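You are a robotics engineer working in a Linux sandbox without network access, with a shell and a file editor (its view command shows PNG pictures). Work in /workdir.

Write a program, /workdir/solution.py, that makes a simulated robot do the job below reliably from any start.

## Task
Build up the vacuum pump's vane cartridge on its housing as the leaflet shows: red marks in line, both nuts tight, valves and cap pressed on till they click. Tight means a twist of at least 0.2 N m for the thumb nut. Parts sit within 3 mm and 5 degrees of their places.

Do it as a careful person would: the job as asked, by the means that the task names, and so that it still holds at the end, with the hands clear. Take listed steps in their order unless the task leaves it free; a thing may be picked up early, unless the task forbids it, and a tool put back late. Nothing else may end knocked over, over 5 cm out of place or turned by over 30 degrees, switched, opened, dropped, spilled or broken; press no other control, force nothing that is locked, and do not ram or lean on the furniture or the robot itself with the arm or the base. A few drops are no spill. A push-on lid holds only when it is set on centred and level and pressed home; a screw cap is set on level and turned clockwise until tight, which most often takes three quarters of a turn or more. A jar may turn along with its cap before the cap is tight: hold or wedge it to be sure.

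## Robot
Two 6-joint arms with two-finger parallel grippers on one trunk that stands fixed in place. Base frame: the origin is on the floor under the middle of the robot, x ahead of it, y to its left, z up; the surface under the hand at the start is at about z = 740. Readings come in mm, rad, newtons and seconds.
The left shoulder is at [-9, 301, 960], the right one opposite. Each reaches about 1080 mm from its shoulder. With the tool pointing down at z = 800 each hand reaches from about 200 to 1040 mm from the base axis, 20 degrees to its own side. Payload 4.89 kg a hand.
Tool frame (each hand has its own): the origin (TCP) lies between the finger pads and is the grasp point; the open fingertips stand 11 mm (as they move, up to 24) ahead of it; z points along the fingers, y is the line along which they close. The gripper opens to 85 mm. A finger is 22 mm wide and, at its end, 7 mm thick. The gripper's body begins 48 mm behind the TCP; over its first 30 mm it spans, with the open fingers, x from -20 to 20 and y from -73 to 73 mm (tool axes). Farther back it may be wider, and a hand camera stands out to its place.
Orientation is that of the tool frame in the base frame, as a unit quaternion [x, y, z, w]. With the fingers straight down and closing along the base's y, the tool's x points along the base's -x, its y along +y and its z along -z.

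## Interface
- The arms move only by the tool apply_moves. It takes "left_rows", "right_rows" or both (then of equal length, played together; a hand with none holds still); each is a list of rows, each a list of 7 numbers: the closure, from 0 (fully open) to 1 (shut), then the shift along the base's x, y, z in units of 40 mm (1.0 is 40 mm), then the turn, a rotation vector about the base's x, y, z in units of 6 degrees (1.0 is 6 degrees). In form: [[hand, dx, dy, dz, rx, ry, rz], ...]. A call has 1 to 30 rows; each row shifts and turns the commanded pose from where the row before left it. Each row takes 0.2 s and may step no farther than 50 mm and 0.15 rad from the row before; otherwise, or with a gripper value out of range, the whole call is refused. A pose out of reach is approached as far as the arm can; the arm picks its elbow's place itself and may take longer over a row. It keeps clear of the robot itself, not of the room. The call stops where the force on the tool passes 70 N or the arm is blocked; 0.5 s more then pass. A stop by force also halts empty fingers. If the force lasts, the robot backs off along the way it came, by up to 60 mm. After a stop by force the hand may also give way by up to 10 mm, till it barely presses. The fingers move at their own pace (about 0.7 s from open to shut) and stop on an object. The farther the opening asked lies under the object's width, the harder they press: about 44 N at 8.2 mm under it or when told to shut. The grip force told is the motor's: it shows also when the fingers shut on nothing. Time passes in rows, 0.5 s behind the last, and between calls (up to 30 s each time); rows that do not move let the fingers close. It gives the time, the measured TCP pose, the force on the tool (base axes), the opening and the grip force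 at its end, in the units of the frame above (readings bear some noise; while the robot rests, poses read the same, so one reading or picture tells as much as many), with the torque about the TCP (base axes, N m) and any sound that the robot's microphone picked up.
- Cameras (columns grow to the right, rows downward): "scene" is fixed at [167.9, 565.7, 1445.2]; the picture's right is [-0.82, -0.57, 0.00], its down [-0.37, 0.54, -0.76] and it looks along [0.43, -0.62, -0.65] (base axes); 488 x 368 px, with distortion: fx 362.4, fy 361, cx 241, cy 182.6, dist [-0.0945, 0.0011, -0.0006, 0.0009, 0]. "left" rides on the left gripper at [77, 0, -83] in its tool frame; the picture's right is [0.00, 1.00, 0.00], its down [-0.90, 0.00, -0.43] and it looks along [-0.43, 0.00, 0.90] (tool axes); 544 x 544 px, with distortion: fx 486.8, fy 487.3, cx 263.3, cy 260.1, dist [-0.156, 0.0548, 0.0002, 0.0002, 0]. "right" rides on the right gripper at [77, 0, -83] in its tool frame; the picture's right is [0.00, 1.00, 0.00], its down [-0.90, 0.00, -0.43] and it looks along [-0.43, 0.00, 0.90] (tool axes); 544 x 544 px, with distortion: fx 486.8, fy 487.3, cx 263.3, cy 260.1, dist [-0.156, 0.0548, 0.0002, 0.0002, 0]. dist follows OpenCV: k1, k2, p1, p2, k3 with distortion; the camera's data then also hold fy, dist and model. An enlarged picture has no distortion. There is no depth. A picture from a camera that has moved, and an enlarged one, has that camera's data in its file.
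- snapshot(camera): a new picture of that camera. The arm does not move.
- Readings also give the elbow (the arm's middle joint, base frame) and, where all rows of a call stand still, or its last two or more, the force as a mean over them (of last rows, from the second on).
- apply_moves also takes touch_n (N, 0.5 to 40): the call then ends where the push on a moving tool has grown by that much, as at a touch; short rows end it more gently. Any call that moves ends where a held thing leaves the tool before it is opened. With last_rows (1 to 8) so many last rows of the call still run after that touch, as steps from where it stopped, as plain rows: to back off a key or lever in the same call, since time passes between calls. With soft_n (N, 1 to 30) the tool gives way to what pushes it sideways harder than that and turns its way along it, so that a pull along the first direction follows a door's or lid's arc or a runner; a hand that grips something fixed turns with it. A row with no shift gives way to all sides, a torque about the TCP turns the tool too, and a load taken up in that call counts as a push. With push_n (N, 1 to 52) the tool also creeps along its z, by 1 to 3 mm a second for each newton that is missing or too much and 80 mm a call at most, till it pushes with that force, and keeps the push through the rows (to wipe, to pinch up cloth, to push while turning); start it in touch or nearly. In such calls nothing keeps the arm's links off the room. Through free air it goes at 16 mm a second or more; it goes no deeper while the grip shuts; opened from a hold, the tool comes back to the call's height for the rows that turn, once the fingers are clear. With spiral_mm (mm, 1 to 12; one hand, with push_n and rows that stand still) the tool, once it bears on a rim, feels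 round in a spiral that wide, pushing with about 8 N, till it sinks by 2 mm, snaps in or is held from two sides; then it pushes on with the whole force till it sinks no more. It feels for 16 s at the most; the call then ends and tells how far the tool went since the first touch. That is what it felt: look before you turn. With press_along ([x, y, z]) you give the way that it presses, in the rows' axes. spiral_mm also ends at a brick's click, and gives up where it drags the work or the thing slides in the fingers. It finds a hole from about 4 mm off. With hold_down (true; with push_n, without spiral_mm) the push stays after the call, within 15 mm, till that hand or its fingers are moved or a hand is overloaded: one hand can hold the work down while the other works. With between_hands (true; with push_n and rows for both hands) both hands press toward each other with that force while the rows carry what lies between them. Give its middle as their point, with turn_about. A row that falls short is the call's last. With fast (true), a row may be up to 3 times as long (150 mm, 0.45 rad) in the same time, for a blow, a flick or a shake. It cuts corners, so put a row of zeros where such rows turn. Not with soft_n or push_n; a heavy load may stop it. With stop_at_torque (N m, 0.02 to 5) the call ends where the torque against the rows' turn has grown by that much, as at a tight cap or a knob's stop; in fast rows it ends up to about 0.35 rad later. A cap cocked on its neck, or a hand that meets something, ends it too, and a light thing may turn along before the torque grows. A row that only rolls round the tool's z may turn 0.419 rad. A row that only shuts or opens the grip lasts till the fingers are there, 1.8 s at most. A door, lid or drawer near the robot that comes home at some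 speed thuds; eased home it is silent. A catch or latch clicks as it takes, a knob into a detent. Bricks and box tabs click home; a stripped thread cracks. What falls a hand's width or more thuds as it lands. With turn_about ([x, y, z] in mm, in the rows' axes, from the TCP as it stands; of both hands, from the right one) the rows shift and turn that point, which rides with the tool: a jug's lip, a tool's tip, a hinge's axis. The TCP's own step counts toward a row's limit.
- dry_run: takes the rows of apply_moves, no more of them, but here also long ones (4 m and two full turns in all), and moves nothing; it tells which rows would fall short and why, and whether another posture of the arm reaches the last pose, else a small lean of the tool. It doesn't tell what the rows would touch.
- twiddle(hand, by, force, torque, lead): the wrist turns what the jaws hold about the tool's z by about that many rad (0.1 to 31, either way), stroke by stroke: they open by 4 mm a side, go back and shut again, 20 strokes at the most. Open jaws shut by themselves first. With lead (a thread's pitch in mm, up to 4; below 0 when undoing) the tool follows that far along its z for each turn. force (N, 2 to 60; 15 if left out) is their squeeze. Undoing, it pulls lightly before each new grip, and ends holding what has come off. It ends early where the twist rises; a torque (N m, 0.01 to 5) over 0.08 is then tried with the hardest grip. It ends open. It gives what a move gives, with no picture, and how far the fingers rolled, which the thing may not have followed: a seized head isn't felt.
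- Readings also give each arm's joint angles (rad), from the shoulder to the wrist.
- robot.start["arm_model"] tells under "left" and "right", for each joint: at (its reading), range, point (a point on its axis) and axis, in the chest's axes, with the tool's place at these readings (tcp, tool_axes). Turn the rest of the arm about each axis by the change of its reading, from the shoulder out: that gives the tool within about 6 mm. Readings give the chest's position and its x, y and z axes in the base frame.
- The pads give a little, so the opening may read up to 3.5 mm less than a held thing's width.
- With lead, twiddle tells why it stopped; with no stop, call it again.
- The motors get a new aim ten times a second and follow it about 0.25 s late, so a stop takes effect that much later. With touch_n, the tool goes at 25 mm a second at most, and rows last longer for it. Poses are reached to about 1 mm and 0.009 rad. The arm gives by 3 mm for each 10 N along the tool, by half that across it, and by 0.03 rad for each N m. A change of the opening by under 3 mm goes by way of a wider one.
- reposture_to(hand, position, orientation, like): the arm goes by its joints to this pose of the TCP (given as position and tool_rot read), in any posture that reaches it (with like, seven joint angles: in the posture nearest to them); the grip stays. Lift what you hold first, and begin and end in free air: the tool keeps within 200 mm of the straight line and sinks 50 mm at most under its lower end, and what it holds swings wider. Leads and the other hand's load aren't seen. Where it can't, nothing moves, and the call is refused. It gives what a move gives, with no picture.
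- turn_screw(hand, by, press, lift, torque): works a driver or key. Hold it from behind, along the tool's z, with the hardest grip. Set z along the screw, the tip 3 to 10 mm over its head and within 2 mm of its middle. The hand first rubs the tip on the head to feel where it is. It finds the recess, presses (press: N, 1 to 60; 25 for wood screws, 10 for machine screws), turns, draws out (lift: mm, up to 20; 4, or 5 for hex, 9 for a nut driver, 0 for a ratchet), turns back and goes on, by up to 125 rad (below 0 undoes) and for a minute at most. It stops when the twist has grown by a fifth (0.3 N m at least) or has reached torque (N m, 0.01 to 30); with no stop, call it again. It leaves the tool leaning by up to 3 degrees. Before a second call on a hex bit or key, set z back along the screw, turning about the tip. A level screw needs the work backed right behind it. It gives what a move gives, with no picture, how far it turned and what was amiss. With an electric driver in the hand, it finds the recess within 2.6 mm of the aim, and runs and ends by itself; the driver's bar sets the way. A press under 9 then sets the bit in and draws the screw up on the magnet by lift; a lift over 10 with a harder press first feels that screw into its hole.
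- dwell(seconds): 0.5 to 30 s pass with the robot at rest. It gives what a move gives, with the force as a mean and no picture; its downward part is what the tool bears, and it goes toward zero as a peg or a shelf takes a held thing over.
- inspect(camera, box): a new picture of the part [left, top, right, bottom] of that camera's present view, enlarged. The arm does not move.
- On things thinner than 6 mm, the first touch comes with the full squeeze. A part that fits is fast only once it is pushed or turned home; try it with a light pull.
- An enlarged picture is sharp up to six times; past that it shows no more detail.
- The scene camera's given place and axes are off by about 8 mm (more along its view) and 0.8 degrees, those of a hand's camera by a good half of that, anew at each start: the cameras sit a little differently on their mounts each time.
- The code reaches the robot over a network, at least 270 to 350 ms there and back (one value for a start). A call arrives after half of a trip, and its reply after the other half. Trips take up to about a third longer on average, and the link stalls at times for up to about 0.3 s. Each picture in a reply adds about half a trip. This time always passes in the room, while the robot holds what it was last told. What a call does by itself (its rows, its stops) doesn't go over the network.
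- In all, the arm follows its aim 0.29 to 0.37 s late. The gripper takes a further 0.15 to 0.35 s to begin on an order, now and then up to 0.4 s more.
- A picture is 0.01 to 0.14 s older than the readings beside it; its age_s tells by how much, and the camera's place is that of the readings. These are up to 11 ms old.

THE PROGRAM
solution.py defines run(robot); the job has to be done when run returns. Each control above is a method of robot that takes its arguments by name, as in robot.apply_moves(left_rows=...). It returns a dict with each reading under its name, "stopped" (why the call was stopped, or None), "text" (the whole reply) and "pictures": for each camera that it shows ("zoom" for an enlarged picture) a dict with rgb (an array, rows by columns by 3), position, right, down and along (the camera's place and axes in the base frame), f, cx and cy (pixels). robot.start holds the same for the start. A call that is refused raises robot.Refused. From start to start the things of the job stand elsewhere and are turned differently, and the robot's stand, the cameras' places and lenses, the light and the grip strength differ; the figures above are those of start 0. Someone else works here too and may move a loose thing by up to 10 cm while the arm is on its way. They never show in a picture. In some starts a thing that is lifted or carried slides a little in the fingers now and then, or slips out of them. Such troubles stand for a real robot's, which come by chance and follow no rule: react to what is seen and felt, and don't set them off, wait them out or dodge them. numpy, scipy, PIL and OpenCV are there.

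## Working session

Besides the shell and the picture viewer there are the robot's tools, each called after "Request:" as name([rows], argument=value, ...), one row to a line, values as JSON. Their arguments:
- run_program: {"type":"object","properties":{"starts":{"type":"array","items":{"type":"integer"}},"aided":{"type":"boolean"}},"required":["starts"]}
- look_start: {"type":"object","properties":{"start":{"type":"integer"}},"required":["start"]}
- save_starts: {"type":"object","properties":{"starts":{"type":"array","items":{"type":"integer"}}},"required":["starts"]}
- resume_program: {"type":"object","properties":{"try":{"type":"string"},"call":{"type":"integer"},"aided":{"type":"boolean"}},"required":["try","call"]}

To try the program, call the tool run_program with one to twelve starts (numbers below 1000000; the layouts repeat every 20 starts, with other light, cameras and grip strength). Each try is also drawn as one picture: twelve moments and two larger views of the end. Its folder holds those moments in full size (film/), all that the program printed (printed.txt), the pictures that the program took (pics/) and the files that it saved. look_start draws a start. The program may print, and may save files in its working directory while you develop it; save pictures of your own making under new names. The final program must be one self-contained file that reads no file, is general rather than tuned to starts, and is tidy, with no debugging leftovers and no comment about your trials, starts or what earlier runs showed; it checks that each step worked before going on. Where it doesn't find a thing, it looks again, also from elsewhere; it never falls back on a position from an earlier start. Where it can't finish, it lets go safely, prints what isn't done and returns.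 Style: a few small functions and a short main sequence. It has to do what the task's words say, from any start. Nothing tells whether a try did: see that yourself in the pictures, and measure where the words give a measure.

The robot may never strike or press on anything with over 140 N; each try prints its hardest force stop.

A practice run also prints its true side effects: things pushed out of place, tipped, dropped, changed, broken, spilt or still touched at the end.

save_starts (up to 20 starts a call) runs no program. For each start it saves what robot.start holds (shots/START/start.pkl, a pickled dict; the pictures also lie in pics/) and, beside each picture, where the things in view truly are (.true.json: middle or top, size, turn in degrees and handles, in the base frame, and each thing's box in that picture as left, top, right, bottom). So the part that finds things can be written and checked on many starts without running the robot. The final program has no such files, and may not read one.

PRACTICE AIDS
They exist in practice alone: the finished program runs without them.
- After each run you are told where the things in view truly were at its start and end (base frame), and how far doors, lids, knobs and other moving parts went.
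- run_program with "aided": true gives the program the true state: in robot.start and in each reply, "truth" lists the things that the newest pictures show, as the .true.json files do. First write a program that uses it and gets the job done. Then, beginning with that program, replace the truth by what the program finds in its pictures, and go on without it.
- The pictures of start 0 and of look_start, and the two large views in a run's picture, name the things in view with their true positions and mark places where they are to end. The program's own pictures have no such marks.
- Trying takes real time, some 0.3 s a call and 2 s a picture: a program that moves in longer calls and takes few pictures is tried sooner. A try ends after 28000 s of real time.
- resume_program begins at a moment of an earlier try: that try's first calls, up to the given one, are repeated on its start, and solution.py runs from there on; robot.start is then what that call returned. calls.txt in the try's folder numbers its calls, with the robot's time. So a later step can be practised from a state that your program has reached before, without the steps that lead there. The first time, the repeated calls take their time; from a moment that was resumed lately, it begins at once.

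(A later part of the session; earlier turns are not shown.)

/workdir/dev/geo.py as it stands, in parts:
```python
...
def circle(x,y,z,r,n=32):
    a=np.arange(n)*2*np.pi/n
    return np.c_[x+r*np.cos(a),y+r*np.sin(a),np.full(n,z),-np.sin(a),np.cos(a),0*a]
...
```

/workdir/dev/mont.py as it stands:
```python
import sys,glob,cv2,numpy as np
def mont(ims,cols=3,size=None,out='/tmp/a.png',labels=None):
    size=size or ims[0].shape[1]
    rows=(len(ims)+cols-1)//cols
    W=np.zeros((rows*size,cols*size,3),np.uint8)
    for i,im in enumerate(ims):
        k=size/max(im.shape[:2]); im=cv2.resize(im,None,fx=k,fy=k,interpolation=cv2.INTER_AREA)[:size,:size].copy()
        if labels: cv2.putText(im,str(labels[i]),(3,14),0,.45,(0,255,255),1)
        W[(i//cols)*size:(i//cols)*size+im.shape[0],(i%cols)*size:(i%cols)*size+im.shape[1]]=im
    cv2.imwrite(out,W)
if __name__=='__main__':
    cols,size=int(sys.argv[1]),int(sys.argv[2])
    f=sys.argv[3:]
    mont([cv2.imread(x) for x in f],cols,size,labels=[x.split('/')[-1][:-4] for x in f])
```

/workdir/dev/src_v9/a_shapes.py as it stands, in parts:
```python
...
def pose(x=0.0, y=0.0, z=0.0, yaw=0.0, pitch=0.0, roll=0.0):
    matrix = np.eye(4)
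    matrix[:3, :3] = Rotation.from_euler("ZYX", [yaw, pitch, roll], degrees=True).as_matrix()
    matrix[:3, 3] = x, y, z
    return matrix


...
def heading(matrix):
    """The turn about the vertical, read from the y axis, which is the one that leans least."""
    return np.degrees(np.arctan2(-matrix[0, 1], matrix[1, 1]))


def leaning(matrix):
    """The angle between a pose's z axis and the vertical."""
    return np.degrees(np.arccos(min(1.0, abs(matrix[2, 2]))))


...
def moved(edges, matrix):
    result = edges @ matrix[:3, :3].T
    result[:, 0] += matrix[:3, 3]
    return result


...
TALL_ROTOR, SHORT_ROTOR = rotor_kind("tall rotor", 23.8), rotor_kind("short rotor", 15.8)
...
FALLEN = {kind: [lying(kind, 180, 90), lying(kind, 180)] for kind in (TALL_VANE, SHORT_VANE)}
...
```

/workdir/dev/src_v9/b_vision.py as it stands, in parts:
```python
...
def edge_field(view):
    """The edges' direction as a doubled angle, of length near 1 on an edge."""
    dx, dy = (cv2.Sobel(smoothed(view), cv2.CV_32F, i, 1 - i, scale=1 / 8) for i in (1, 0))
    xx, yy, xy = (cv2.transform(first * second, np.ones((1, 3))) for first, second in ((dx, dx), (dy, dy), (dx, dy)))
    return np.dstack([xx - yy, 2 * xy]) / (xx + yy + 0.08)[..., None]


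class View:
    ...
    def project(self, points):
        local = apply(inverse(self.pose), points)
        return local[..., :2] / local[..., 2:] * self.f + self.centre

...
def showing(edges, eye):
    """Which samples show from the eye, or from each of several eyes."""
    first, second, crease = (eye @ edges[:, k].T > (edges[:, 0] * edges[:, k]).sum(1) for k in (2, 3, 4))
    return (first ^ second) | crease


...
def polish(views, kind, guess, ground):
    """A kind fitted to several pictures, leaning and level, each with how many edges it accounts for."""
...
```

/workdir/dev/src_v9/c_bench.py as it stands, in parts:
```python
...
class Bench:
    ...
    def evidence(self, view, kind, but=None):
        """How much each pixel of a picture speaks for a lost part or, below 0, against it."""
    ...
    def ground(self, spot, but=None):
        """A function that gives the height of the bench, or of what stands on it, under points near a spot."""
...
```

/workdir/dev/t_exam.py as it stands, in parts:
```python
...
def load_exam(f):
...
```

```bash
cd /workdir && cat dev/t_exam.py; cat /tmp/ex.py; cat dev/debug.py; grep -n 'examined\|postures\|colour' runs/025_start503/printed.txt | head -40
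```

```text
exec(open('/workdir/dev/lib.py').read())
import re as _re
def load_exam(f):
    e=pickle.load(open(f,'rb')); d=f.rsplit('/',1)[0]
    j=load_job(sorted(glob.glob(d+'/state_*.pkl'))[0])
    vars(j.bench).update({k:_unpack(v) for k,v in e['bench'].items()})
    part=j.bench.parts[e['index']] if e['index'] is not None else _unpack(e['part'])
    views=[]
    for pic,err,sc,off,wood in e['views']:
        c=Camera(); c.error,c.scale,c.offset,c.wood=err,sc,np.r_[off,0,0,0][:6],wood; views.append(View(pic,c))
    return j,part,e['radius'],_unpack(e['seen']),e['truth'],views
def near_truth(truth,p):
    ts=[t for t in truth or [] if np.linalg.norm(np.array(t['centre'])-p)<30 and not any(w in t['name'] for w in ('rack','housing','leaflet','pump'))]
    return sorted(ts,key=lambda t:np.linalg.norm(np.array(t['centre'])-p))
if __name__=='__main__':
  for f in sorted(glob.glob('/workdir/runs/'+sys.argv[1]+'/e*.pkl')):
    if len(sys.argv)>2 and not _re.search(sys.argv[2],f): continue
    j,part,radius,seen,truth,views=load_exam(f)
    if len(sys.argv)>4 and sys.argv[4] not in part.kind.name: continue
    if 'redo' in sys.argv: seen=j.bench.make_out(views,part.kind.upright,part.middle,radius,part)
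    ts=near_truth(truth,seen.middle); t=ts[0] if ts else None
    body=seen.body; tilt=np.degrees(np.arccos(np.clip(body.pose[2,2],-1,1)))
    print(f.split('/')[-2][-3:],f[-8:-4],f'{seen.kind.name[:10]:10}',len(views),f'{seen.score:.2f} h{seen.kind.height:4.1f} lean{leaning(seen.pose):3.0f} axis{tilt:4.0f}',seen.middle.round(),'|',t and (t['name'][:12],t.get('tilt'),(seen.middle-t['centre']).round(1)),flush=True)
import sys
src=open('/workdir/dev/t_exam.py').read().split("if __name__")[0]
exec(src)
sys.path.insert(0,'/workdir/dev')
from mont import mont
ims=[];labels=[]
for n in sys.argv[2:]:
    j,part,radius,seen,truth,views=load_exam(f'/workdir/runs/{sys.argv[1]}/e{int(n):04d}.pkl')
    for v in views:
        im=(255*(v.rgb/255.)**0.6).astype(np.uint8)[...,::-1]
        ims.append(im);labels.append(n)
    while len(ims)%3: ims.append(np.zeros_like(ims[0])); labels.append('')
mont(ims,6,260,labels=labels)


# ---- dev only
import pickle, time, re, traceback, sys, base64, zlib
np.set_printoptions(precision=2, suppress=True, linewidth=200)
_N, _CALLS, _T, _SPY = [0], [0], [0.0], []
_KINDS = [SEAL, TALL_ROTOR, SHORT_ROTOR, TALL_STATOR, SHORT_STATOR, TALL_VANE, SHORT_VANE, MIDDLE_PLATE, COVER, DOWEL, COLLAR, NUT, CAP, VALVE, HOUSING, RACK]
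_KINDS += [f for k in _KINDS for f in FALLEN.get(k, [])]
def _kid(kind): return next(i for i, k in enumerate(_KINDS) if k.name == kind.name and k.size == kind.size and np.allclose(k.turn, kind.turn))
def say(*words, view=None, parts=(), views=(), ctx=None):
    tag = ""
    if ctx:
        job, part, radius = ctx; tag = f"[e{_CALLS[0]}]"
        pickle.dump(dict(bench={k: _pack(v) for k, v in vars(job.bench).items()}, part=_pack(part), index=next((i for i, p in enumerate(job.bench.parts) if p is part), None), radius=radius, seen=_pack(parts[0]), truth=_SPY[0].truth,
                         views=[(v.picture, v.camera.error, v.camera.scale, v.camera.offset, v.camera.wood) for v in views]), open(f"e{_CALLS[0]:04d}.pkl", "wb"))
        tag += " T:" + str([(t["centre"], t.get("tilt")) for t in _SPY[0].truth or [] if t["name"] == words[1]])
    if view is not None:
        _N[0] += 1; tag = f"[v{_N[0]}]"
        im = view.rgb[..., ::-1].copy()
        for p in (parts if words[0] == "search" else parts[:1]):
            e = moved(p.kind.edges, p.pose); e = e[showing(e, view.pose[:3, 3])]
            for u in view.project(e[:, 0]):
                if abs(u).max() < 2000: cv2.circle(im, (int(u[0] * 8), int(u[1] * 8)), 6, (0, 255, 0), -1, cv2.LINE_AA, 3)
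        cv2.imwrite(f"v{_N[0]:03d}.jpg", im)
        pickle.dump((words[0], view.picture, view.camera.error, view.camera.scale, view.camera.offset, view.camera.wood, [(_kid(p.kind), p.pose, p.score) for p in parts], _SPY[0].truth), open(f"v{_N[0]:03d}.pkl", "wb"))
        if _SPY[0].truth and words[0] in ("check", "search"):
            tag += " T:" + str([(t["centre"], t.get("tilt")) for t in _SPY[0].truth if t["name"] == words[1]])
    print(f"c{_CALLS[0]} {_T[0]:.0f}s", *[f"{w:.2f}" if isinstance(w, float) else w for w in words], tag, flush=True)
_view_init = View.__init__
def _init(self, picture, camera):
    _view_init(self, picture, camera); self.picture = dict(picture)
View.__init__ = _init
def _pack(x):
    if isinstance(x, Part): return ("P", _kid(x.kind), x.pose, float(x.score), x.sunk)
    if isinstance(x, Solid): return ("S", x.pose, x.size)
    if isinstance(x, Grip): return ("G", _kid(x.kind), x.pose, x.width, x.opened)
    if isinstance(x, set): return ("K", [_kid(k) for k in x])
    if isinstance(x, list): return [_pack(v) for v in x]
    if isinstance(x, tuple) and isinstance(x[0], Kind): return ("D", _kid(x[0]), x[1])
    return x
def _unpack(x):
    if isinstance(x, list): return [_unpack(v) for v in x]
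    if isinstance(x, tuple) and isinstance(x[0], str):
        return {"P": lambda k, *r: Part(_KINDS[k], *r), "S": Solid, "G": lambda k, *r: Grip(_KINDS[k], *r), "D": lambda k, at: (_KINDS[k], at), "K": lambda l: {_KINDS[k] for k in l}}[x[0]](*x[1:])
    return x
def checkpoint(job):
    state = dict(bench={k: _pack(v) for k, v in vars(job.bench).items()}, todo=len(job.todo), arm=job.arms.index(job.arm),
                 arms=[(dict(vars(a.camera)), a.housing, a.opening, _pack(a.held), {k: (v if k != "rgb" else [0] * len(v)) for k, v in a.lens.items()}, a.base) for a in job.arms])
    pickle.dump(state, open(f"state_{_CALLS[0]:04d}.pkl", "wb"))
    if job.todo and not job.arm.held: say("== step", len(STEPS) - len(job.todo), job.todo[0].kind.name)
def restore(job, state):
    job.bench = Bench.__new__(Bench); vars(job.bench).update({k: _unpack(v) for k, v in state["bench"].items()})
    job.todo, job.arm = STEPS[len(STEPS) - state["todo"]:], job.arms[state["arm"]]
    for a, (cam, a.housing, a.opening, held, a.lens, a.base) in zip(job.arms, state["arms"]):
        vars(a.camera).update(cam); a.camera.offset = np.r_[a.camera.offset, 0, 0, 0][:6]; a.held = _unpack(held)
class _Spy:
    def __init__(s, robot): s.r = robot; s.start = robot.start; s.Refused = robot.Refused; s.truth = None; _SPY.append(s)
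    def __getattr__(s, name):
        def call(**a):
            _CALLS[0] += 1
            r = getattr(s.r, name)(**a)
            _T[0] = r.get("t", _T[0])
            heard = [(k, v) for k, v in r.items() if "sound" in k or "heard" in k]
            if (r.get("stopped") and "as much as was asked" not in r["stopped"]) or heard: say("  !", name, (r.get("stopped") or "")[:110], heard)
            if r.get("truth"): s.truth = r["truth"]
            return r
        return call
_calibrate, _NCAL = calibrate, [0]
def calibrate(views, *rest):
    _NCAL[0] += 1
    pickle.dump(([(v.picture, v.camera.offset) for v in views], rest), open(f"cal{_NCAL[0]}.pkl", "wb"))
    return _calibrate(views, *rest)
STATE = None
_run = run
def run(robot):
    t = time.process_time()
    if STATE:
        robot.start["pictures"] = {"left": None, "right": None}
        def explore(job): restore(job, pickle.loads(zlib.decompress(base64.b64decode(STATE)))); resumed(job)
        Job.explore = explore
    try: _run(_Spy(robot))
    except Exception: traceback.print_exc(file=sys.stdout)
    say("cpu", time.process_time() - t)
    print("." * 2500)
def resumed(job): pass
13:c68 129s postures [(-17, 0.24, 0), (57, 0.55, 0)] 
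14:c68 129s colour [1.0, 1.0, 1.0] 1.00 
15:c68 129s examined shaft seal [ 770.12 -170.85  744.59] 13.50 22 [ 766.64 -170.47  750.59] 0 0.75 [e68] T:[([767.0, -171.0, 751.0], 90)]
16:c74 146s postures [(-19, 0.32, 49), (56, 0.53, 0)] 
17:c74 146s colour [1.0, 1.0, 1.0] 1.00 
18:c74 146s examined shaft seal [ 766.64 -170.47  750.59] 8 22 [ 766.77 -170.45  750.59] 0 0.73 [e74] T:[([767.0, -171.0, 751.0], 90)]
23:c88 182s postures [(-21, 0.29, 48), (55, 0.53, 0)] 
24:c88 182s colour [1.0, 1.0, 1.0] 1.00 
25:c88 182s examined shaft seal [ 777.92 -164.3   744.59] 13.50 22 [ 775.48 -163.53  750.59] 0 0.73 [e88] T:[([775.0, -164.0, 751.0], 90)]
26:c94 199s postures [(-23, 0.28, 46), (54, 0.53, 0)] 
27:c94 199s colour [1.0, 1.0, 1.0] 1.00 
28:c94 199s examined shaft seal [ 775.48 -163.53  750.59] 8 22 [ 775.53 -163.65  750.59] 0 0.73 [e94] T:[([775.0, -164.0, 751.0], 90)]
32:c110 238s postures [(-8, 0.4, 45), (57, 0.62, 0)] 
33:c110 238s colour [1.0, 1.0, 1.0] 1.00 
34:c110 238s examined shaft seal [ 596.03 -104.75  750.59] 8 22 [ 596.77 -106.05  750.59] 0 0.82 [e110] T:[([597.0, -106.0, 751.0], 90)]
38:c129 286s postures [(165, 0.98, 0), (7, 0.43, 49)] 
39:c129 286s colour [1.0, 1.0, 1.0] 1.00 
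40:c129 286s examined shaft seal [475.8   90.11 743.59] 8 8 [477.23  91.5  743.59] 0 1.18 [e129] T:[([477.0, 92.0, 744.0], 0)]
43:c137 307s postures [(-72, 0.0, 0), (-76, 0.0, 1)] 
44:c137 307s colour [0.0, 0.0, 0.0] 0.00 
45:c137 307s examined shaft seal [477.23  91.5  743.59] 16 8 [462.13  89.57 742.58] 0 -0.00 [e137] T:[([426.0, 107.0, 744.0], 0)]
49:c148 334s postures [(166, 0.98, 0), (12, 0.46, 54)] 
50:c148 334s colour [1.0, 1.0, 1.0] 1.00 
51:c148 334s examined shaft seal [425.76 106.51 743.59] 8 8 [425.81 106.87 743.59] 0 1.18 [e148] T:[([426.0, 107.0, 744.0], 0)]
70:c188 414s postures [(-24, 0.24, 47), (53, 0.58, 0)] 
71:c188 414s colour [0.41, 0.47, 0.34] 0.47 
72:c188 414s examined tall rotor [494.38 251.   744.59] 16.85 35.40 [493.62 240.41 757.29] 0 0.64 [e188] T:[([493.0, 240.0, 758.0], 90)]
73:c194 431s postures [(-24, 0.22, 0), (42, 0.53, 0)] 
74:c194 431s colour [0.44, 0.47, 0.44] 0.47 
75:c194 431s examined tall rotor [493.62 240.41 757.29] 8 35.40 [493.54 240.01 757.29] 0 0.60 [e194] T:[([493.0, 240.0, 758.0], 90)]
79:c210 479s postures [(117, 0.82, 0), (-8, 0.33, 40)] 
80:c210 479s colour [0.69, 0.59, 0.72] 0.72 
81:c210 479s examined tall rotor [476.05 105.28 751.49] 8 23.80 [477.75 104.66 751.49] 0 0.99 [e210] T:[([478.0, 105.0, 752.0], 0)]
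89:c228 518s postures [(-31, 0.23, 22), (-13, 0.3, 11)] 
90:c228 518s colour [0.34, 0.53, 0.44] 0.53 
91:c228 518s examined tall rotor [525.48  48.78 744.59] 16.85 35.40 [518.85  44.96 759.75] 11 0.00 [e228] T:[([515.0, 50.0, 758.0], 90)]
93:c239 545s postures [(-26, 0.25, 21), (-12, 0.34, 10)] 
94:c239 545s colour [0.34, 0.5, 0.44] 0.50 
95:c239 545s examined tall rotor [527.96  46.5  744.59] 16.85 35.40 [518.84  45.01 758.21] 10 0.00 [e239] T:[([515.0, 50.0, 758.0], 90)]
98:c252 580s postures [(-26, 0.25, 21), (-13, 0.3, 10)] 
```

```bash
cd /workdir && export OMP_NUM_THREADS=1 OPENBLAS_NUM_THREADS=1 && cat src/a_shapes.py | sed -n 1,334p; python3 /tmp/ex.py 025_start503 228 194
```

```text
"""Build up the vacuum pump's vane cartridge on its housing, in the order of the leaflet.

The hand cameras find the parts by colour and fit edge models to them.  Each part is picked
where the gripper has room, set on under a force guard and then looked at in its place.  A part
that has been moved or dropped is searched for, and stood up again if it has fallen over.

Lengths are in mm, angles in degrees, poses are 4 x 4 matrices.
A part's frame has its origin in the middle of its underside, x along its long side.
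"""
import re
from contextlib import suppress
from dataclasses import dataclass, field, replace
from functools import cached_property, lru_cache, partial
from itertools import islice, product

import cv2
import numpy as np
from scipy.spatial.transform import Rotation

UP = np.array([0.0, 0.0, 1.0])


class Trouble(Exception):
    """Something went wrong in a way that calls for a fresh look and another try."""


class Missing(Exception):
    """A part cannot be found anywhere."""


# ---------------------------------------------------------------- poses

def pose(x=0.0, y=0.0, z=0.0, yaw=0.0, pitch=0.0, roll=0.0):
    matrix = np.eye(4)
    matrix[:3, :3] = Rotation.from_euler("ZYX", [yaw, pitch, roll], degrees=True).as_matrix()
    matrix[:3, 3] = x, y, z
    return matrix


def inverse(matrix):
    return np.linalg.inv(matrix)


def apply(matrix, points):
    return np.asarray(points, float) @ matrix[:3, :3].T + matrix[:3, 3]


def nudged(matrix, shift, turn=(0.0, 0.0, 0.0)):
    """The pose shifted, and turned about its own origin, in the axes it is given in."""
    result = matrix.copy()
    result[:3, :3] = Rotation.from_rotvec(turn, degrees=True).as_matrix() @ matrix[:3, :3]
    result[:3, 3] += shift
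    return result


def turn_between(start, end):
    return Rotation.from_matrix(end[:3, :3] @ start[:3, :3].T).as_rotvec(degrees=True)


def heading(matrix):
    """The turn about the vertical, read from the y axis, which is the one that leans least."""
    return np.degrees(np.arctan2(-matrix[0, 1], matrix[1, 1]))


def leaning(matrix):
    """The angle between a pose's z axis and the vertical."""
    return np.degrees(np.arccos(min(1.0, abs(matrix[2, 2]))))


def wrap(angle, period=360.0):
    return (angle + period / 2) % period - period / 2


def apart(first, second):
    return np.linalg.norm(first[:2, 3] - second[:2, 3])


# ---------------------------------------------------------------- shapes
# An edge sample is five vectors: its point, its tangent, the normals of the two faces that meet
# there, and a normal that makes it show as a crease (zero where it shows only as a silhouette).

@lru_cache(maxsize=500)
def outline(a, b, r, count):
    """Points and outward normals round a rectangle of half sides a, b with corner radius r."""
    angles = np.radians(np.arange(0, 360, 2.0) + 1)
    normals = np.c_[np.cos(angles), np.sin(angles)]
    ring = np.sign(normals) * [a - r, b - r] + r * normals
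    ring, normals = np.vstack([ring, ring[:1]]), np.vstack([normals, normals[:1]])
    run = np.r_[0, np.cumsum(np.linalg.norm(np.diff(ring, axis=0), axis=1))]
    stops = (np.arange(count) + 0.5) * run[-1] / count
    points, normals = (np.c_[np.interp(stops, run, v[:, 0]), np.interp(stops, run, v[:, 1]),
                             np.zeros(count)] for v in (ring, normals))
    return points, normals / np.linalg.norm(normals, axis=1, keepdims=True)


def samples(*vectors):
    return np.stack(np.broadcast_arrays(*vectors), axis=1).astype(float)


def rim(a, b, r, z, count, face=UP):
    points, normals = outline(a, b, r, count)
    return samples(points + z * UP, np.cross(UP, normals), face, normals, face)


def mark(x, y, z, r, count=12, a=None, b=None, face=UP):
    """The edge of a round or oblong hole, seen only from the side that it opens to."""
    points, normals = outline(a or r, b or r, r, count)
    return samples(points + [x, y, z], np.cross(UP, normals), face, face, face)


def line(start, end, count, face=UP):
    start, end = np.array(start, float), np.array(end, float)
    points = start + np.outer((np.arange(count) + 0.5) / count, end - start)
    return samples(points, (end - start) / np.linalg.norm(end - start), face, face, face)


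def sides(a, b, r, heights):
    """Upright lines that show where they form the silhouette."""
    facets = 4 if r < 1 else 36
    angles = np.arange(facets) * 2 * np.pi / facets
    left = np.c_[np.cos(angles), np.sin(angles), 0 * angles]
    right = np.roll(left, -1, axis=0)
    middle = (left + right) / np.linalg.norm(left + right, axis=1, keepdims=True)
    points = np.sign(middle) * [a - r, b - r, 0] + r * middle
    return np.vstack([samples(points + z * UP, UP, left, right, 0 * UP) for z in heights])


def prism(a, b, r, foot, top, count):
    return np.vstack([rim(a, b, r, top, count), rim(a, b, r, foot, count // 2, -UP),
                      sides(a, b, r, np.linspace(foot, top, 5)[1:-1])])


def bevel(a, b, z, face):
    """A bevelled end, which shows where it forms the silhouette."""
    points, normals = outline(a, b, 0.5, 20)
    tangents, slope = np.cross(UP, normals), 0.83 * normals + 0.55 * face
    return np.vstack([samples(points - normals + z * UP, tangents, face, slope, 0 * UP),
                      samples(points + z * UP - 1.5 * face, tangents, slope, normals, 0 * UP)])


def moved(edges, matrix):
    result = edges @ matrix[:3, :3].T
    result[:, 0] += matrix[:3, 3]
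    return result


STUDS = [(-37.0, 0.0), (37.0, 0.0)]
DOWEL_HOLES = [(-26.0, -20.5), (26.0, -20.5)]
NIPPLES = [(-17.0, 19.0), (17.0, 19.0)]
STUD_TOP, SHAFT_TOP, HOUSING_HEIGHT, FLANGE_HEIGHT = 87.2, 57.0, 40.0, 12.0
SLOTS, SLEEVES = [(x, -18.0) for x in (-54, -18, 18, 54)], [(-36.0, 18.0), (36.0, 18.0)]
RACK_HEIGHT, SLOT_DEPTH, SLEEVE_TOP, SLEEVE_DEPTH = 17.0, 5.0, 38.0, 25.6


def plate_edges(top, *more):
    holes = [mark(x, y, top, 3.05) for x, y in DOWEL_HOLES] + [mark(x, y, top, 3.3) for x, y in STUDS]
    return np.vstack([rim(47.9, 28.9, 11, top, 72), rim(47.9, 28.9, 11, 0, 24, -UP), *holes, *more])


@dataclass(eq=False)
class Kind:
    """A part's shape as it rests, upright or fallen."""
    name: str
    colour: str
    size: tuple             # half length, half width, corner radius, height
    period: float           # the turn after which it looks the same; 0 for round parts
    edges: np.ndarray
    bite: float = 6.0       # how far the fingertips reach down its sides
    neck: float = 0.0       # the height below which it is too narrow to grip
    shell: np.ndarray = None  # edges that hold from all sides, if the others hold only from above
    righted: "Kind" = None  # what a fallen kind becomes by a quarter turn that lifts its x axis
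    turn: np.ndarray = field(default_factory=pose)  # the upright part's pose in this frame

    @property
    def height(self):
        return self.size[3]

    @property
    def upright(self):
        return self.righted.upright if self.righted else self

    @property
    def round(self):
        return self.upright.size[2] == self.upright.size[1]

    @property
    def all_round(self):
        return self.edges if self.shell is None else self.shell

    def above(self, z):
        """The same kind with only those edges that lie over a height."""
        edges, shell = (some[some[:, 0, 2] > z] for some in (self.edges, self.all_round))
        return replace(self, edges=edges, shell=shell)


def round_kind(name, colour, r, height, foot, top, marks, rings, **rest):
    """A round part, with marks on its top and rings of these radii on its underside."""
    edges = np.vstack([prism(r, r, r, foot, top, 40), *marks])
    shell = np.vstack([rim(r, r, r, top, 32), rim(r, r, r, foot, 32, -UP), sides(r, r, r, np.linspace(foot, top, 7)[1:-1]),
                       *marks, *[mark(0, 0, 0, ring, 32, face=-UP) for ring in rings]])
    return Kind(name, colour, (r, r, r, height), 0, edges, shell=shell, **rest)


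def rotor_kind(name, height):
    r = 17.7
    body = prism(r, r, r, 0, height, 56)
    slots = [line((7.5 * sx, 2.5 * sy, height), (17 * sx, 2.5 * sy, height), 7) for sx in (-1, 1) for sy in (-1, 1)]
    edges = np.vstack([body[abs(body[:, 0, 1]) > 3], mark(0, 0, height, 0.2, 20, 5.55, 4.0), *slots])
    return Kind(name, "steel", (r, r, r, height), 180, edges, 12, shell=body)


def vane_kind(name, colour, height, bite):
    a, b = 6.25, 1.95
    shell = np.vstack([bevel(a, b, 0, -UP), bevel(a, b, height, UP), sides(a, b, 0.5, np.arange(2.3, height - 2, 1.57))])
    return Kind(name, colour, (a, b, 0.5, height), 180, prism(a, b, 0.5, 0.6, height - 1.2, 32), bite, shell=shell)


def lying(kind, period, yaw=0):
    """A kind on its side; with a yaw of 90, on its broad side."""
    deep, wide = kind.size[1::-1] if yaw else kind.size[:2]
    turn = pose(-kind.height / 2, 0, deep, pitch=90) @ pose(yaw=yaw)
    return Kind(kind.name, kind.colour, (kind.height / 2, wide, 0.5, 2 * deep), period, moved(kind.all_round, turn),
                deep + 5, righted=kind, turn=turn)


def upside_down(side):
    kind = side.righted
    turn = pose(z=kind.height, pitch=180)
    return Kind(kind.name, kind.colour, kind.size, 0, moved(kind.all_round, turn), kind.height - 3, righted=side, turn=turn)


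PLATE = (48.0, 29.0, 11.0)
SEAL = round_kind("shaft seal", "red", 11, 8, 0.25, 7.85, [mark(0, 0, 7.4, 6.6, 24)], [6.6], bite=4.5)
TALL_ROTOR, SHORT_ROTOR = rotor_kind("tall rotor", 23.8), rotor_kind("short rotor", 15.8)
TALL_STATOR, SHORT_STATOR = (Kind(name, "steel", (*PLATE, h), 360, plate_edges(h, mark(0, 3.3, h, 22.1, 32)), bite)
                             for name, h, bite in (("tall stator", 24.0, 16), ("short stator", 16.0, 13)))
TALL_VANE, SHORT_VANE = vane_kind("tall vane", "brown", 23.6, 12), vane_kind("short vane", "black", 15.6, 8.5)
MIDDLE_PLATE = Kind("middle plate", "steel", (*PLATE, 10.0), 360,
                    plate_edges(10, mark(0, 0, 10, 6.8, 16), mark(0, 22, 10, 2.75)), 8)
COVER = Kind("end cover", "steel", (*PLATE, 12.0), 360,
             plate_edges(12, mark(0, 0, 17, 8.6, 12), mark(0, 0, 17, 6.8, 12),
                         *[mark(x, y, 18.3, 3) for x, y in NIPPLES]), 10)
DOWEL = Kind("dowel pin", "steel", (2.5, 2.5, 2.5, 84.0), 0,
             np.vstack([sides(2.5, 2.5, 2.5, np.linspace(4, 80, 20)), rim(1.6, 1.6, 1.6, 84, 16),
                        rim(1.6, 1.6, 1.6, 0, 16, -UP)]), 9)
COLLAR = round_kind("spacer collar", "black", 8, 10, 0.6, 9.5, [mark(0, 0, 10.1, 3.95, 16)], [3.95], bite=8)
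NUT = round_kind("thumb nut", "brass", 12.45, 15, 5, 14.5, [mark(0, 0, 15.2, 3.95, 16)], [3.95, 6.7], bite=9, neck=5)
CAP = round_kind("bearing cap", "blue", 12.15, 12, 0.2, 11.2, [], [10.45], bite=8)
VALVE = round_kind("exhaust valve", "green", 7, 12, 0.35, 11.3, [], [4.3], bite=6)

FALLEN = {kind: [lying(kind, 180, 90), lying(kind, 180)] for kind in (TALL_VANE, SHORT_VANE)}
FALLEN |= {kind: [lying(kind, 180)] for kind in (SEAL, TALL_ROTOR, SHORT_ROTOR, DOWEL, COLLAR)}
FALLEN |= {kind: [side := lying(kind, 360), upside_down(side)] for kind in (NUT, CAP, VALVE)}

HOUSING = Kind("housing", "steel", (*PLATE, 0.0), 360,
               np.vstack([rim(48, 29, 11, 0, 96), mark(0, 0, 0, 11.65, 32),
                          *[mark(x, y, 0, 3.1, 16) for x, y in DOWEL_HOLES],
                          *[mark(x, y, STUD_TOP, 2.0) for x, y in STUDS],
                          *[moved(sides(2.85, 2.85, 2.85, np.linspace(5, 80, 12)), pose(x, y)) for x, y in STUDS]]))
RACK = Kind("rack", "steel", (75.0, 34.0, 0.5, RACK_HEIGHT), 360,
            np.vstack([rim(75, 34, 0.5, RACK_HEIGHT, 96), *[mark(x, y, SLEEVE_TOP, 6) for x, y in SLEEVES],
                       *[mark(x, y, RACK_HEIGHT, 0.2, 12, 7, 2.5) for x, y in SLOTS]]))


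@dataclass(eq=False)
class Part:
    kind: Kind
    pose: np.ndarray
    score: float = 1.0
    sunk: float = 0.0  # how deep it stands in a hole or slot; a trace, if a stud keeps it upright

    @property
    def size(self):
        return self.kind.size

    @property
    def middle(self):
        return apply(self.pose, self.kind.height / 2 * UP)

    @property
    def tilted(self):
        return rise(self) > 0.4 or leaning(self.pose) > 4

    @property
    def body(self):
        """The part in the frame that it has when it stands upright."""
        return Part(self.kind.upright, self.pose @ self.kind.turn)


@dataclass(eq=False)
class Solid:
    """Something to keep clear of: a rounded box that reaches down from its top without end."""
    pose: np.ndarray
    size: tuple


def post(frame, x, y, radius, height):
    return Solid(frame @ pose(x, y), (radius, radius, radius, height))


def rise(solid):
    """How far the highest corner of a leaning solid's top lies over the top's middle."""
    return abs(solid.pose[2, :2]) @ solid.size[:2]


def top_of(solid):
    return solid.pose[2, 3] + solid.size[3] + rise(solid)


def distance_outside(size, points):
    """Signed distance in plan from a rounded rectangle."""
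    a, b, r = size[:3]
    dx, dy = abs(points[..., 0]) - a + r, abs(points[..., 1]) - b + r
    return np.hypot(np.maximum(dx, 0), np.maximum(dy, 0)) + np.minimum(np.maximum(dx, dy), 0) - r


def distance_from(solid, points):
    local = apply(inverse(solid.pose), points)
    return np.maximum(distance_outside(solid.size, local), local[..., 2] - solid.size[3])


def surround(solid, margin, z, count=32):
    return apply(solid.pose, outline(*[max(v + margin, 0.1) for v in solid.size[:3]], count)[0] + z * UP)


def stacked(first, second):
    """Whether either one is high enough to rest on the other."""
    return abs(first.pose[2, 3] - second.pose[2, 3]) > max(6, min(first, second, key=top_of).size[3] - 2)


def overlap(first, second):
    """Whether either one reaches well into the other."""
    return any(distance_outside(one.size, apply(inverse(one.pose), surround(other, -3.5, 0))).min() < 1.5
               for one, other in ((first, second), (second, first)))
```

View /tmp/a.png

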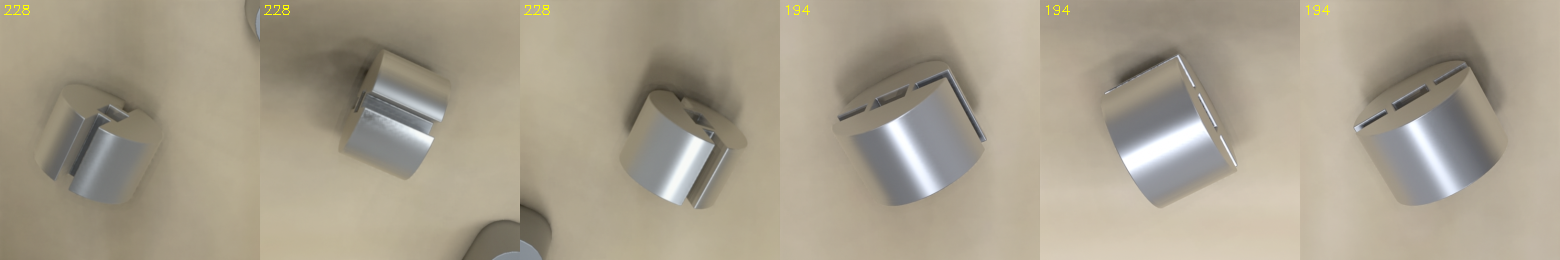

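```bash
cd /workdir && export OMP_NUM_THREADS=1 OPENBLAS_NUM_THREADS=1 && cat dev/lib.py; cat > /tmp/r1.py <<'EOF'
import sys
exec(open('/workdir/dev/t_exam.py').read().split("if __name__")[0])
sys.path.insert(0,'/workdir/dev')
from mont import mont
j,part,radius,seen,truth,views=load_exam('/workdir/runs/025_start503/e0228.pkl')
t=[t for t in truth if t['name']=='tall rotor'][0]; print(t)
k=FALLEN[TALL_ROTOR][0]; ground=j.bench.ground(part.middle,part)
res=[]
for yaw in range(0,180,6):
    g=pose(t['centre'][0],t['centre'][1],j.bench.z,yaw)
    for p,gain in polish(views,k,g,ground): res.append((gain,p))
res.sort(key=lambda e:-e[0])
for gain,p in res[:5]: print(gain,p.score,p.middle,heading(p.pose),leaning(p.pose))
print(seen.middle, heading(seen.pose), part.middle, radius)
ims=[]
for p in (res[0][1],seen):
  for v in views:
    im=(255*(v.rgb/255.)**0.6).astype(np.uint8)[...,::-1].copy()
    e=moved(p.kind.all_round,p.pose); e=e[showing(e,v.pose[:3,3])]
    for u in v.project(e[:,0]): cv2.circle(im,(int(u[0]),int(u[1])),2,(0,255,0),-1)
    ims.append(im)
for v in views:
    ev=j.bench.evidence(v,TALL_ROTOR,part); ims.append(cv2.cvtColor(np.uint8((ev+0.4)/1.4*255),cv2.COLOR_GRAY2BGR))
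for v in views:
    ims.append(cv2.cvtColor(np.uint8(np.linalg.norm(edge_field(v),axis=2)*255),cv2.COLOR_GRAY2BGR))
mont(ims,6,260)
EOF
python3 /tmp/r1.py; grep -l 'examined .* rotor' runs/*/printed.txt | wc -l
```

```text
import glob,pickle,json,sys,time
sys.path.insert(0,'/workdir/dev')
from mont import mont
for _f in sorted(glob.glob('/workdir/src/*.py'))+['/workdir/dev/debug.py']: exec(compile(open(_f).read(),_f,'exec'))
def say(*a,**k): pass
def draw(view,parts,label=True):
    im=view.rgb[...,::-1].copy()
    for p in parts:
        e=moved(p.kind.edges,p.pose); e=e[showing(e,view.pose[:3,3])]
        for u in view.project(e[:,0]):
            if abs(u).max()<3000: cv2.circle(im,(int(u[0]*8),int(u[1]*8)),4,(0,255,0),-1,cv2.LINE_AA,3)
        u=view.project(p.pose[:3,3])
        if label and abs(u).max()<3000: cv2.putText(im,f'{p.kind.name[:9]} {p.score:.2f}',(int(u[0])+8,int(u[1])-8),0,.4,(0,0,255),1)
    return im
def survey_log(d):
    L=pickle.load(open(d+'/log.pkl','rb')); C={'left':Camera(),'right':Camera()}
    for p in L: p['v']=C[p['h']].view(p,nudged(pose(*p['tool'][0]),0,Rotation.from_quat(p['tool'][1]).as_rotvec(degrees=True)))
    T={(t['name'],*t['centre']):t for p in L if p.get('truth') for t in p['truth']}
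    return L,C,list(T.values())
def calibrated_log(d,close=False):
    L,C,T=survey_log(d); c=pickle.load(open('/workdir/dev/cal.pkl','rb'))[d]
    for h in C: C[h].error,C[h].scale=c[h][:2]
    if close: return [p['v'] for p in L if p['tag']!='survey']
    return [p['v'] for p in L if p['tag']=='survey'],T,c['H']
KINDS={k.name:k for k in _KINDS if not k.righted}
def loadv(f):
    label,pic,err,scale,off,wood,parts=pickle.load(open(f,'rb'))[:7]
    c=Camera(); c.error,c.scale,c.offset,c.wood=err,scale,np.r_[off,0,0,0][:6],wood
    return label,View(pic,c),[Part(KINDS[n] if isinstance(n,str) else _KINDS[n],p,s) for n,p,s in parts]
class FakeRobot:
    class Refused(Exception): pass
    def __init__(s,k=0): s.start=pickle.load(open(f'/workdir/shots/{k}/start.pkl','rb'))
def load_job(f):
    j=Job(FakeRobot()); restore(j,pickle.load(open(f,'rb'))); return j
def loadpic(f):
    p=json.load(open(f[:-4]+'.json')); p['rgb']=cv2.imread(f)[...,::-1].copy(); return p
def replay_views(d):
    fs=[f for f in sorted(glob.glob(d+'/pics/*.png')) if not f.split('/')[-1].startswith('000')][:23]
    C=[Camera(),Camera()]
    return [View(loadpic(f),C[i>=13]) for i,f in enumerate(fs)]
def truth_of(k):
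    import os
    T={}
    for f in glob.glob(f'/workdir/shots/{k%20}/pics/*.true.json'):
        j=json.load(open(f))
        for t in (j if isinstance(j,list) else j.get('things',[])): T[(t['name'],*t['centre'])]=t
    return list(T.values())
{'name': 'tall rotor', 'centre': [515.0, 50.0, 758.0], 'size': [35.0, 35.0, 24.0], 'yaw': -26.0, 'tilt': 90, 'foot_top_z': [735.0, 781.0]}
31.417709761768023 0.5102208497131949 [514.82  49.98 757.29] 64.43284753437317 8.537736462515939e-07
29.775181245598173 0.4991685591150177 [514.81  49.96 757.29] 64.70136597960595 1.7075472925031877e-06
28.71393862852067 0.49517615531841386 [514.82  49.97 757.29] 64.7032786367462 0.0
21.559469378563055 0.4650393650518425 [514.77  49.88 757.29] 65.29560658528783 0.0
15.521141326942328 0.4892812179771314 [514.75  49.67 758.55] 64.53841278589597 0.5737423231541525
[518.85  44.96 759.75] 155.4258196796029 [525.48  48.78 744.59] 16.85
34
```

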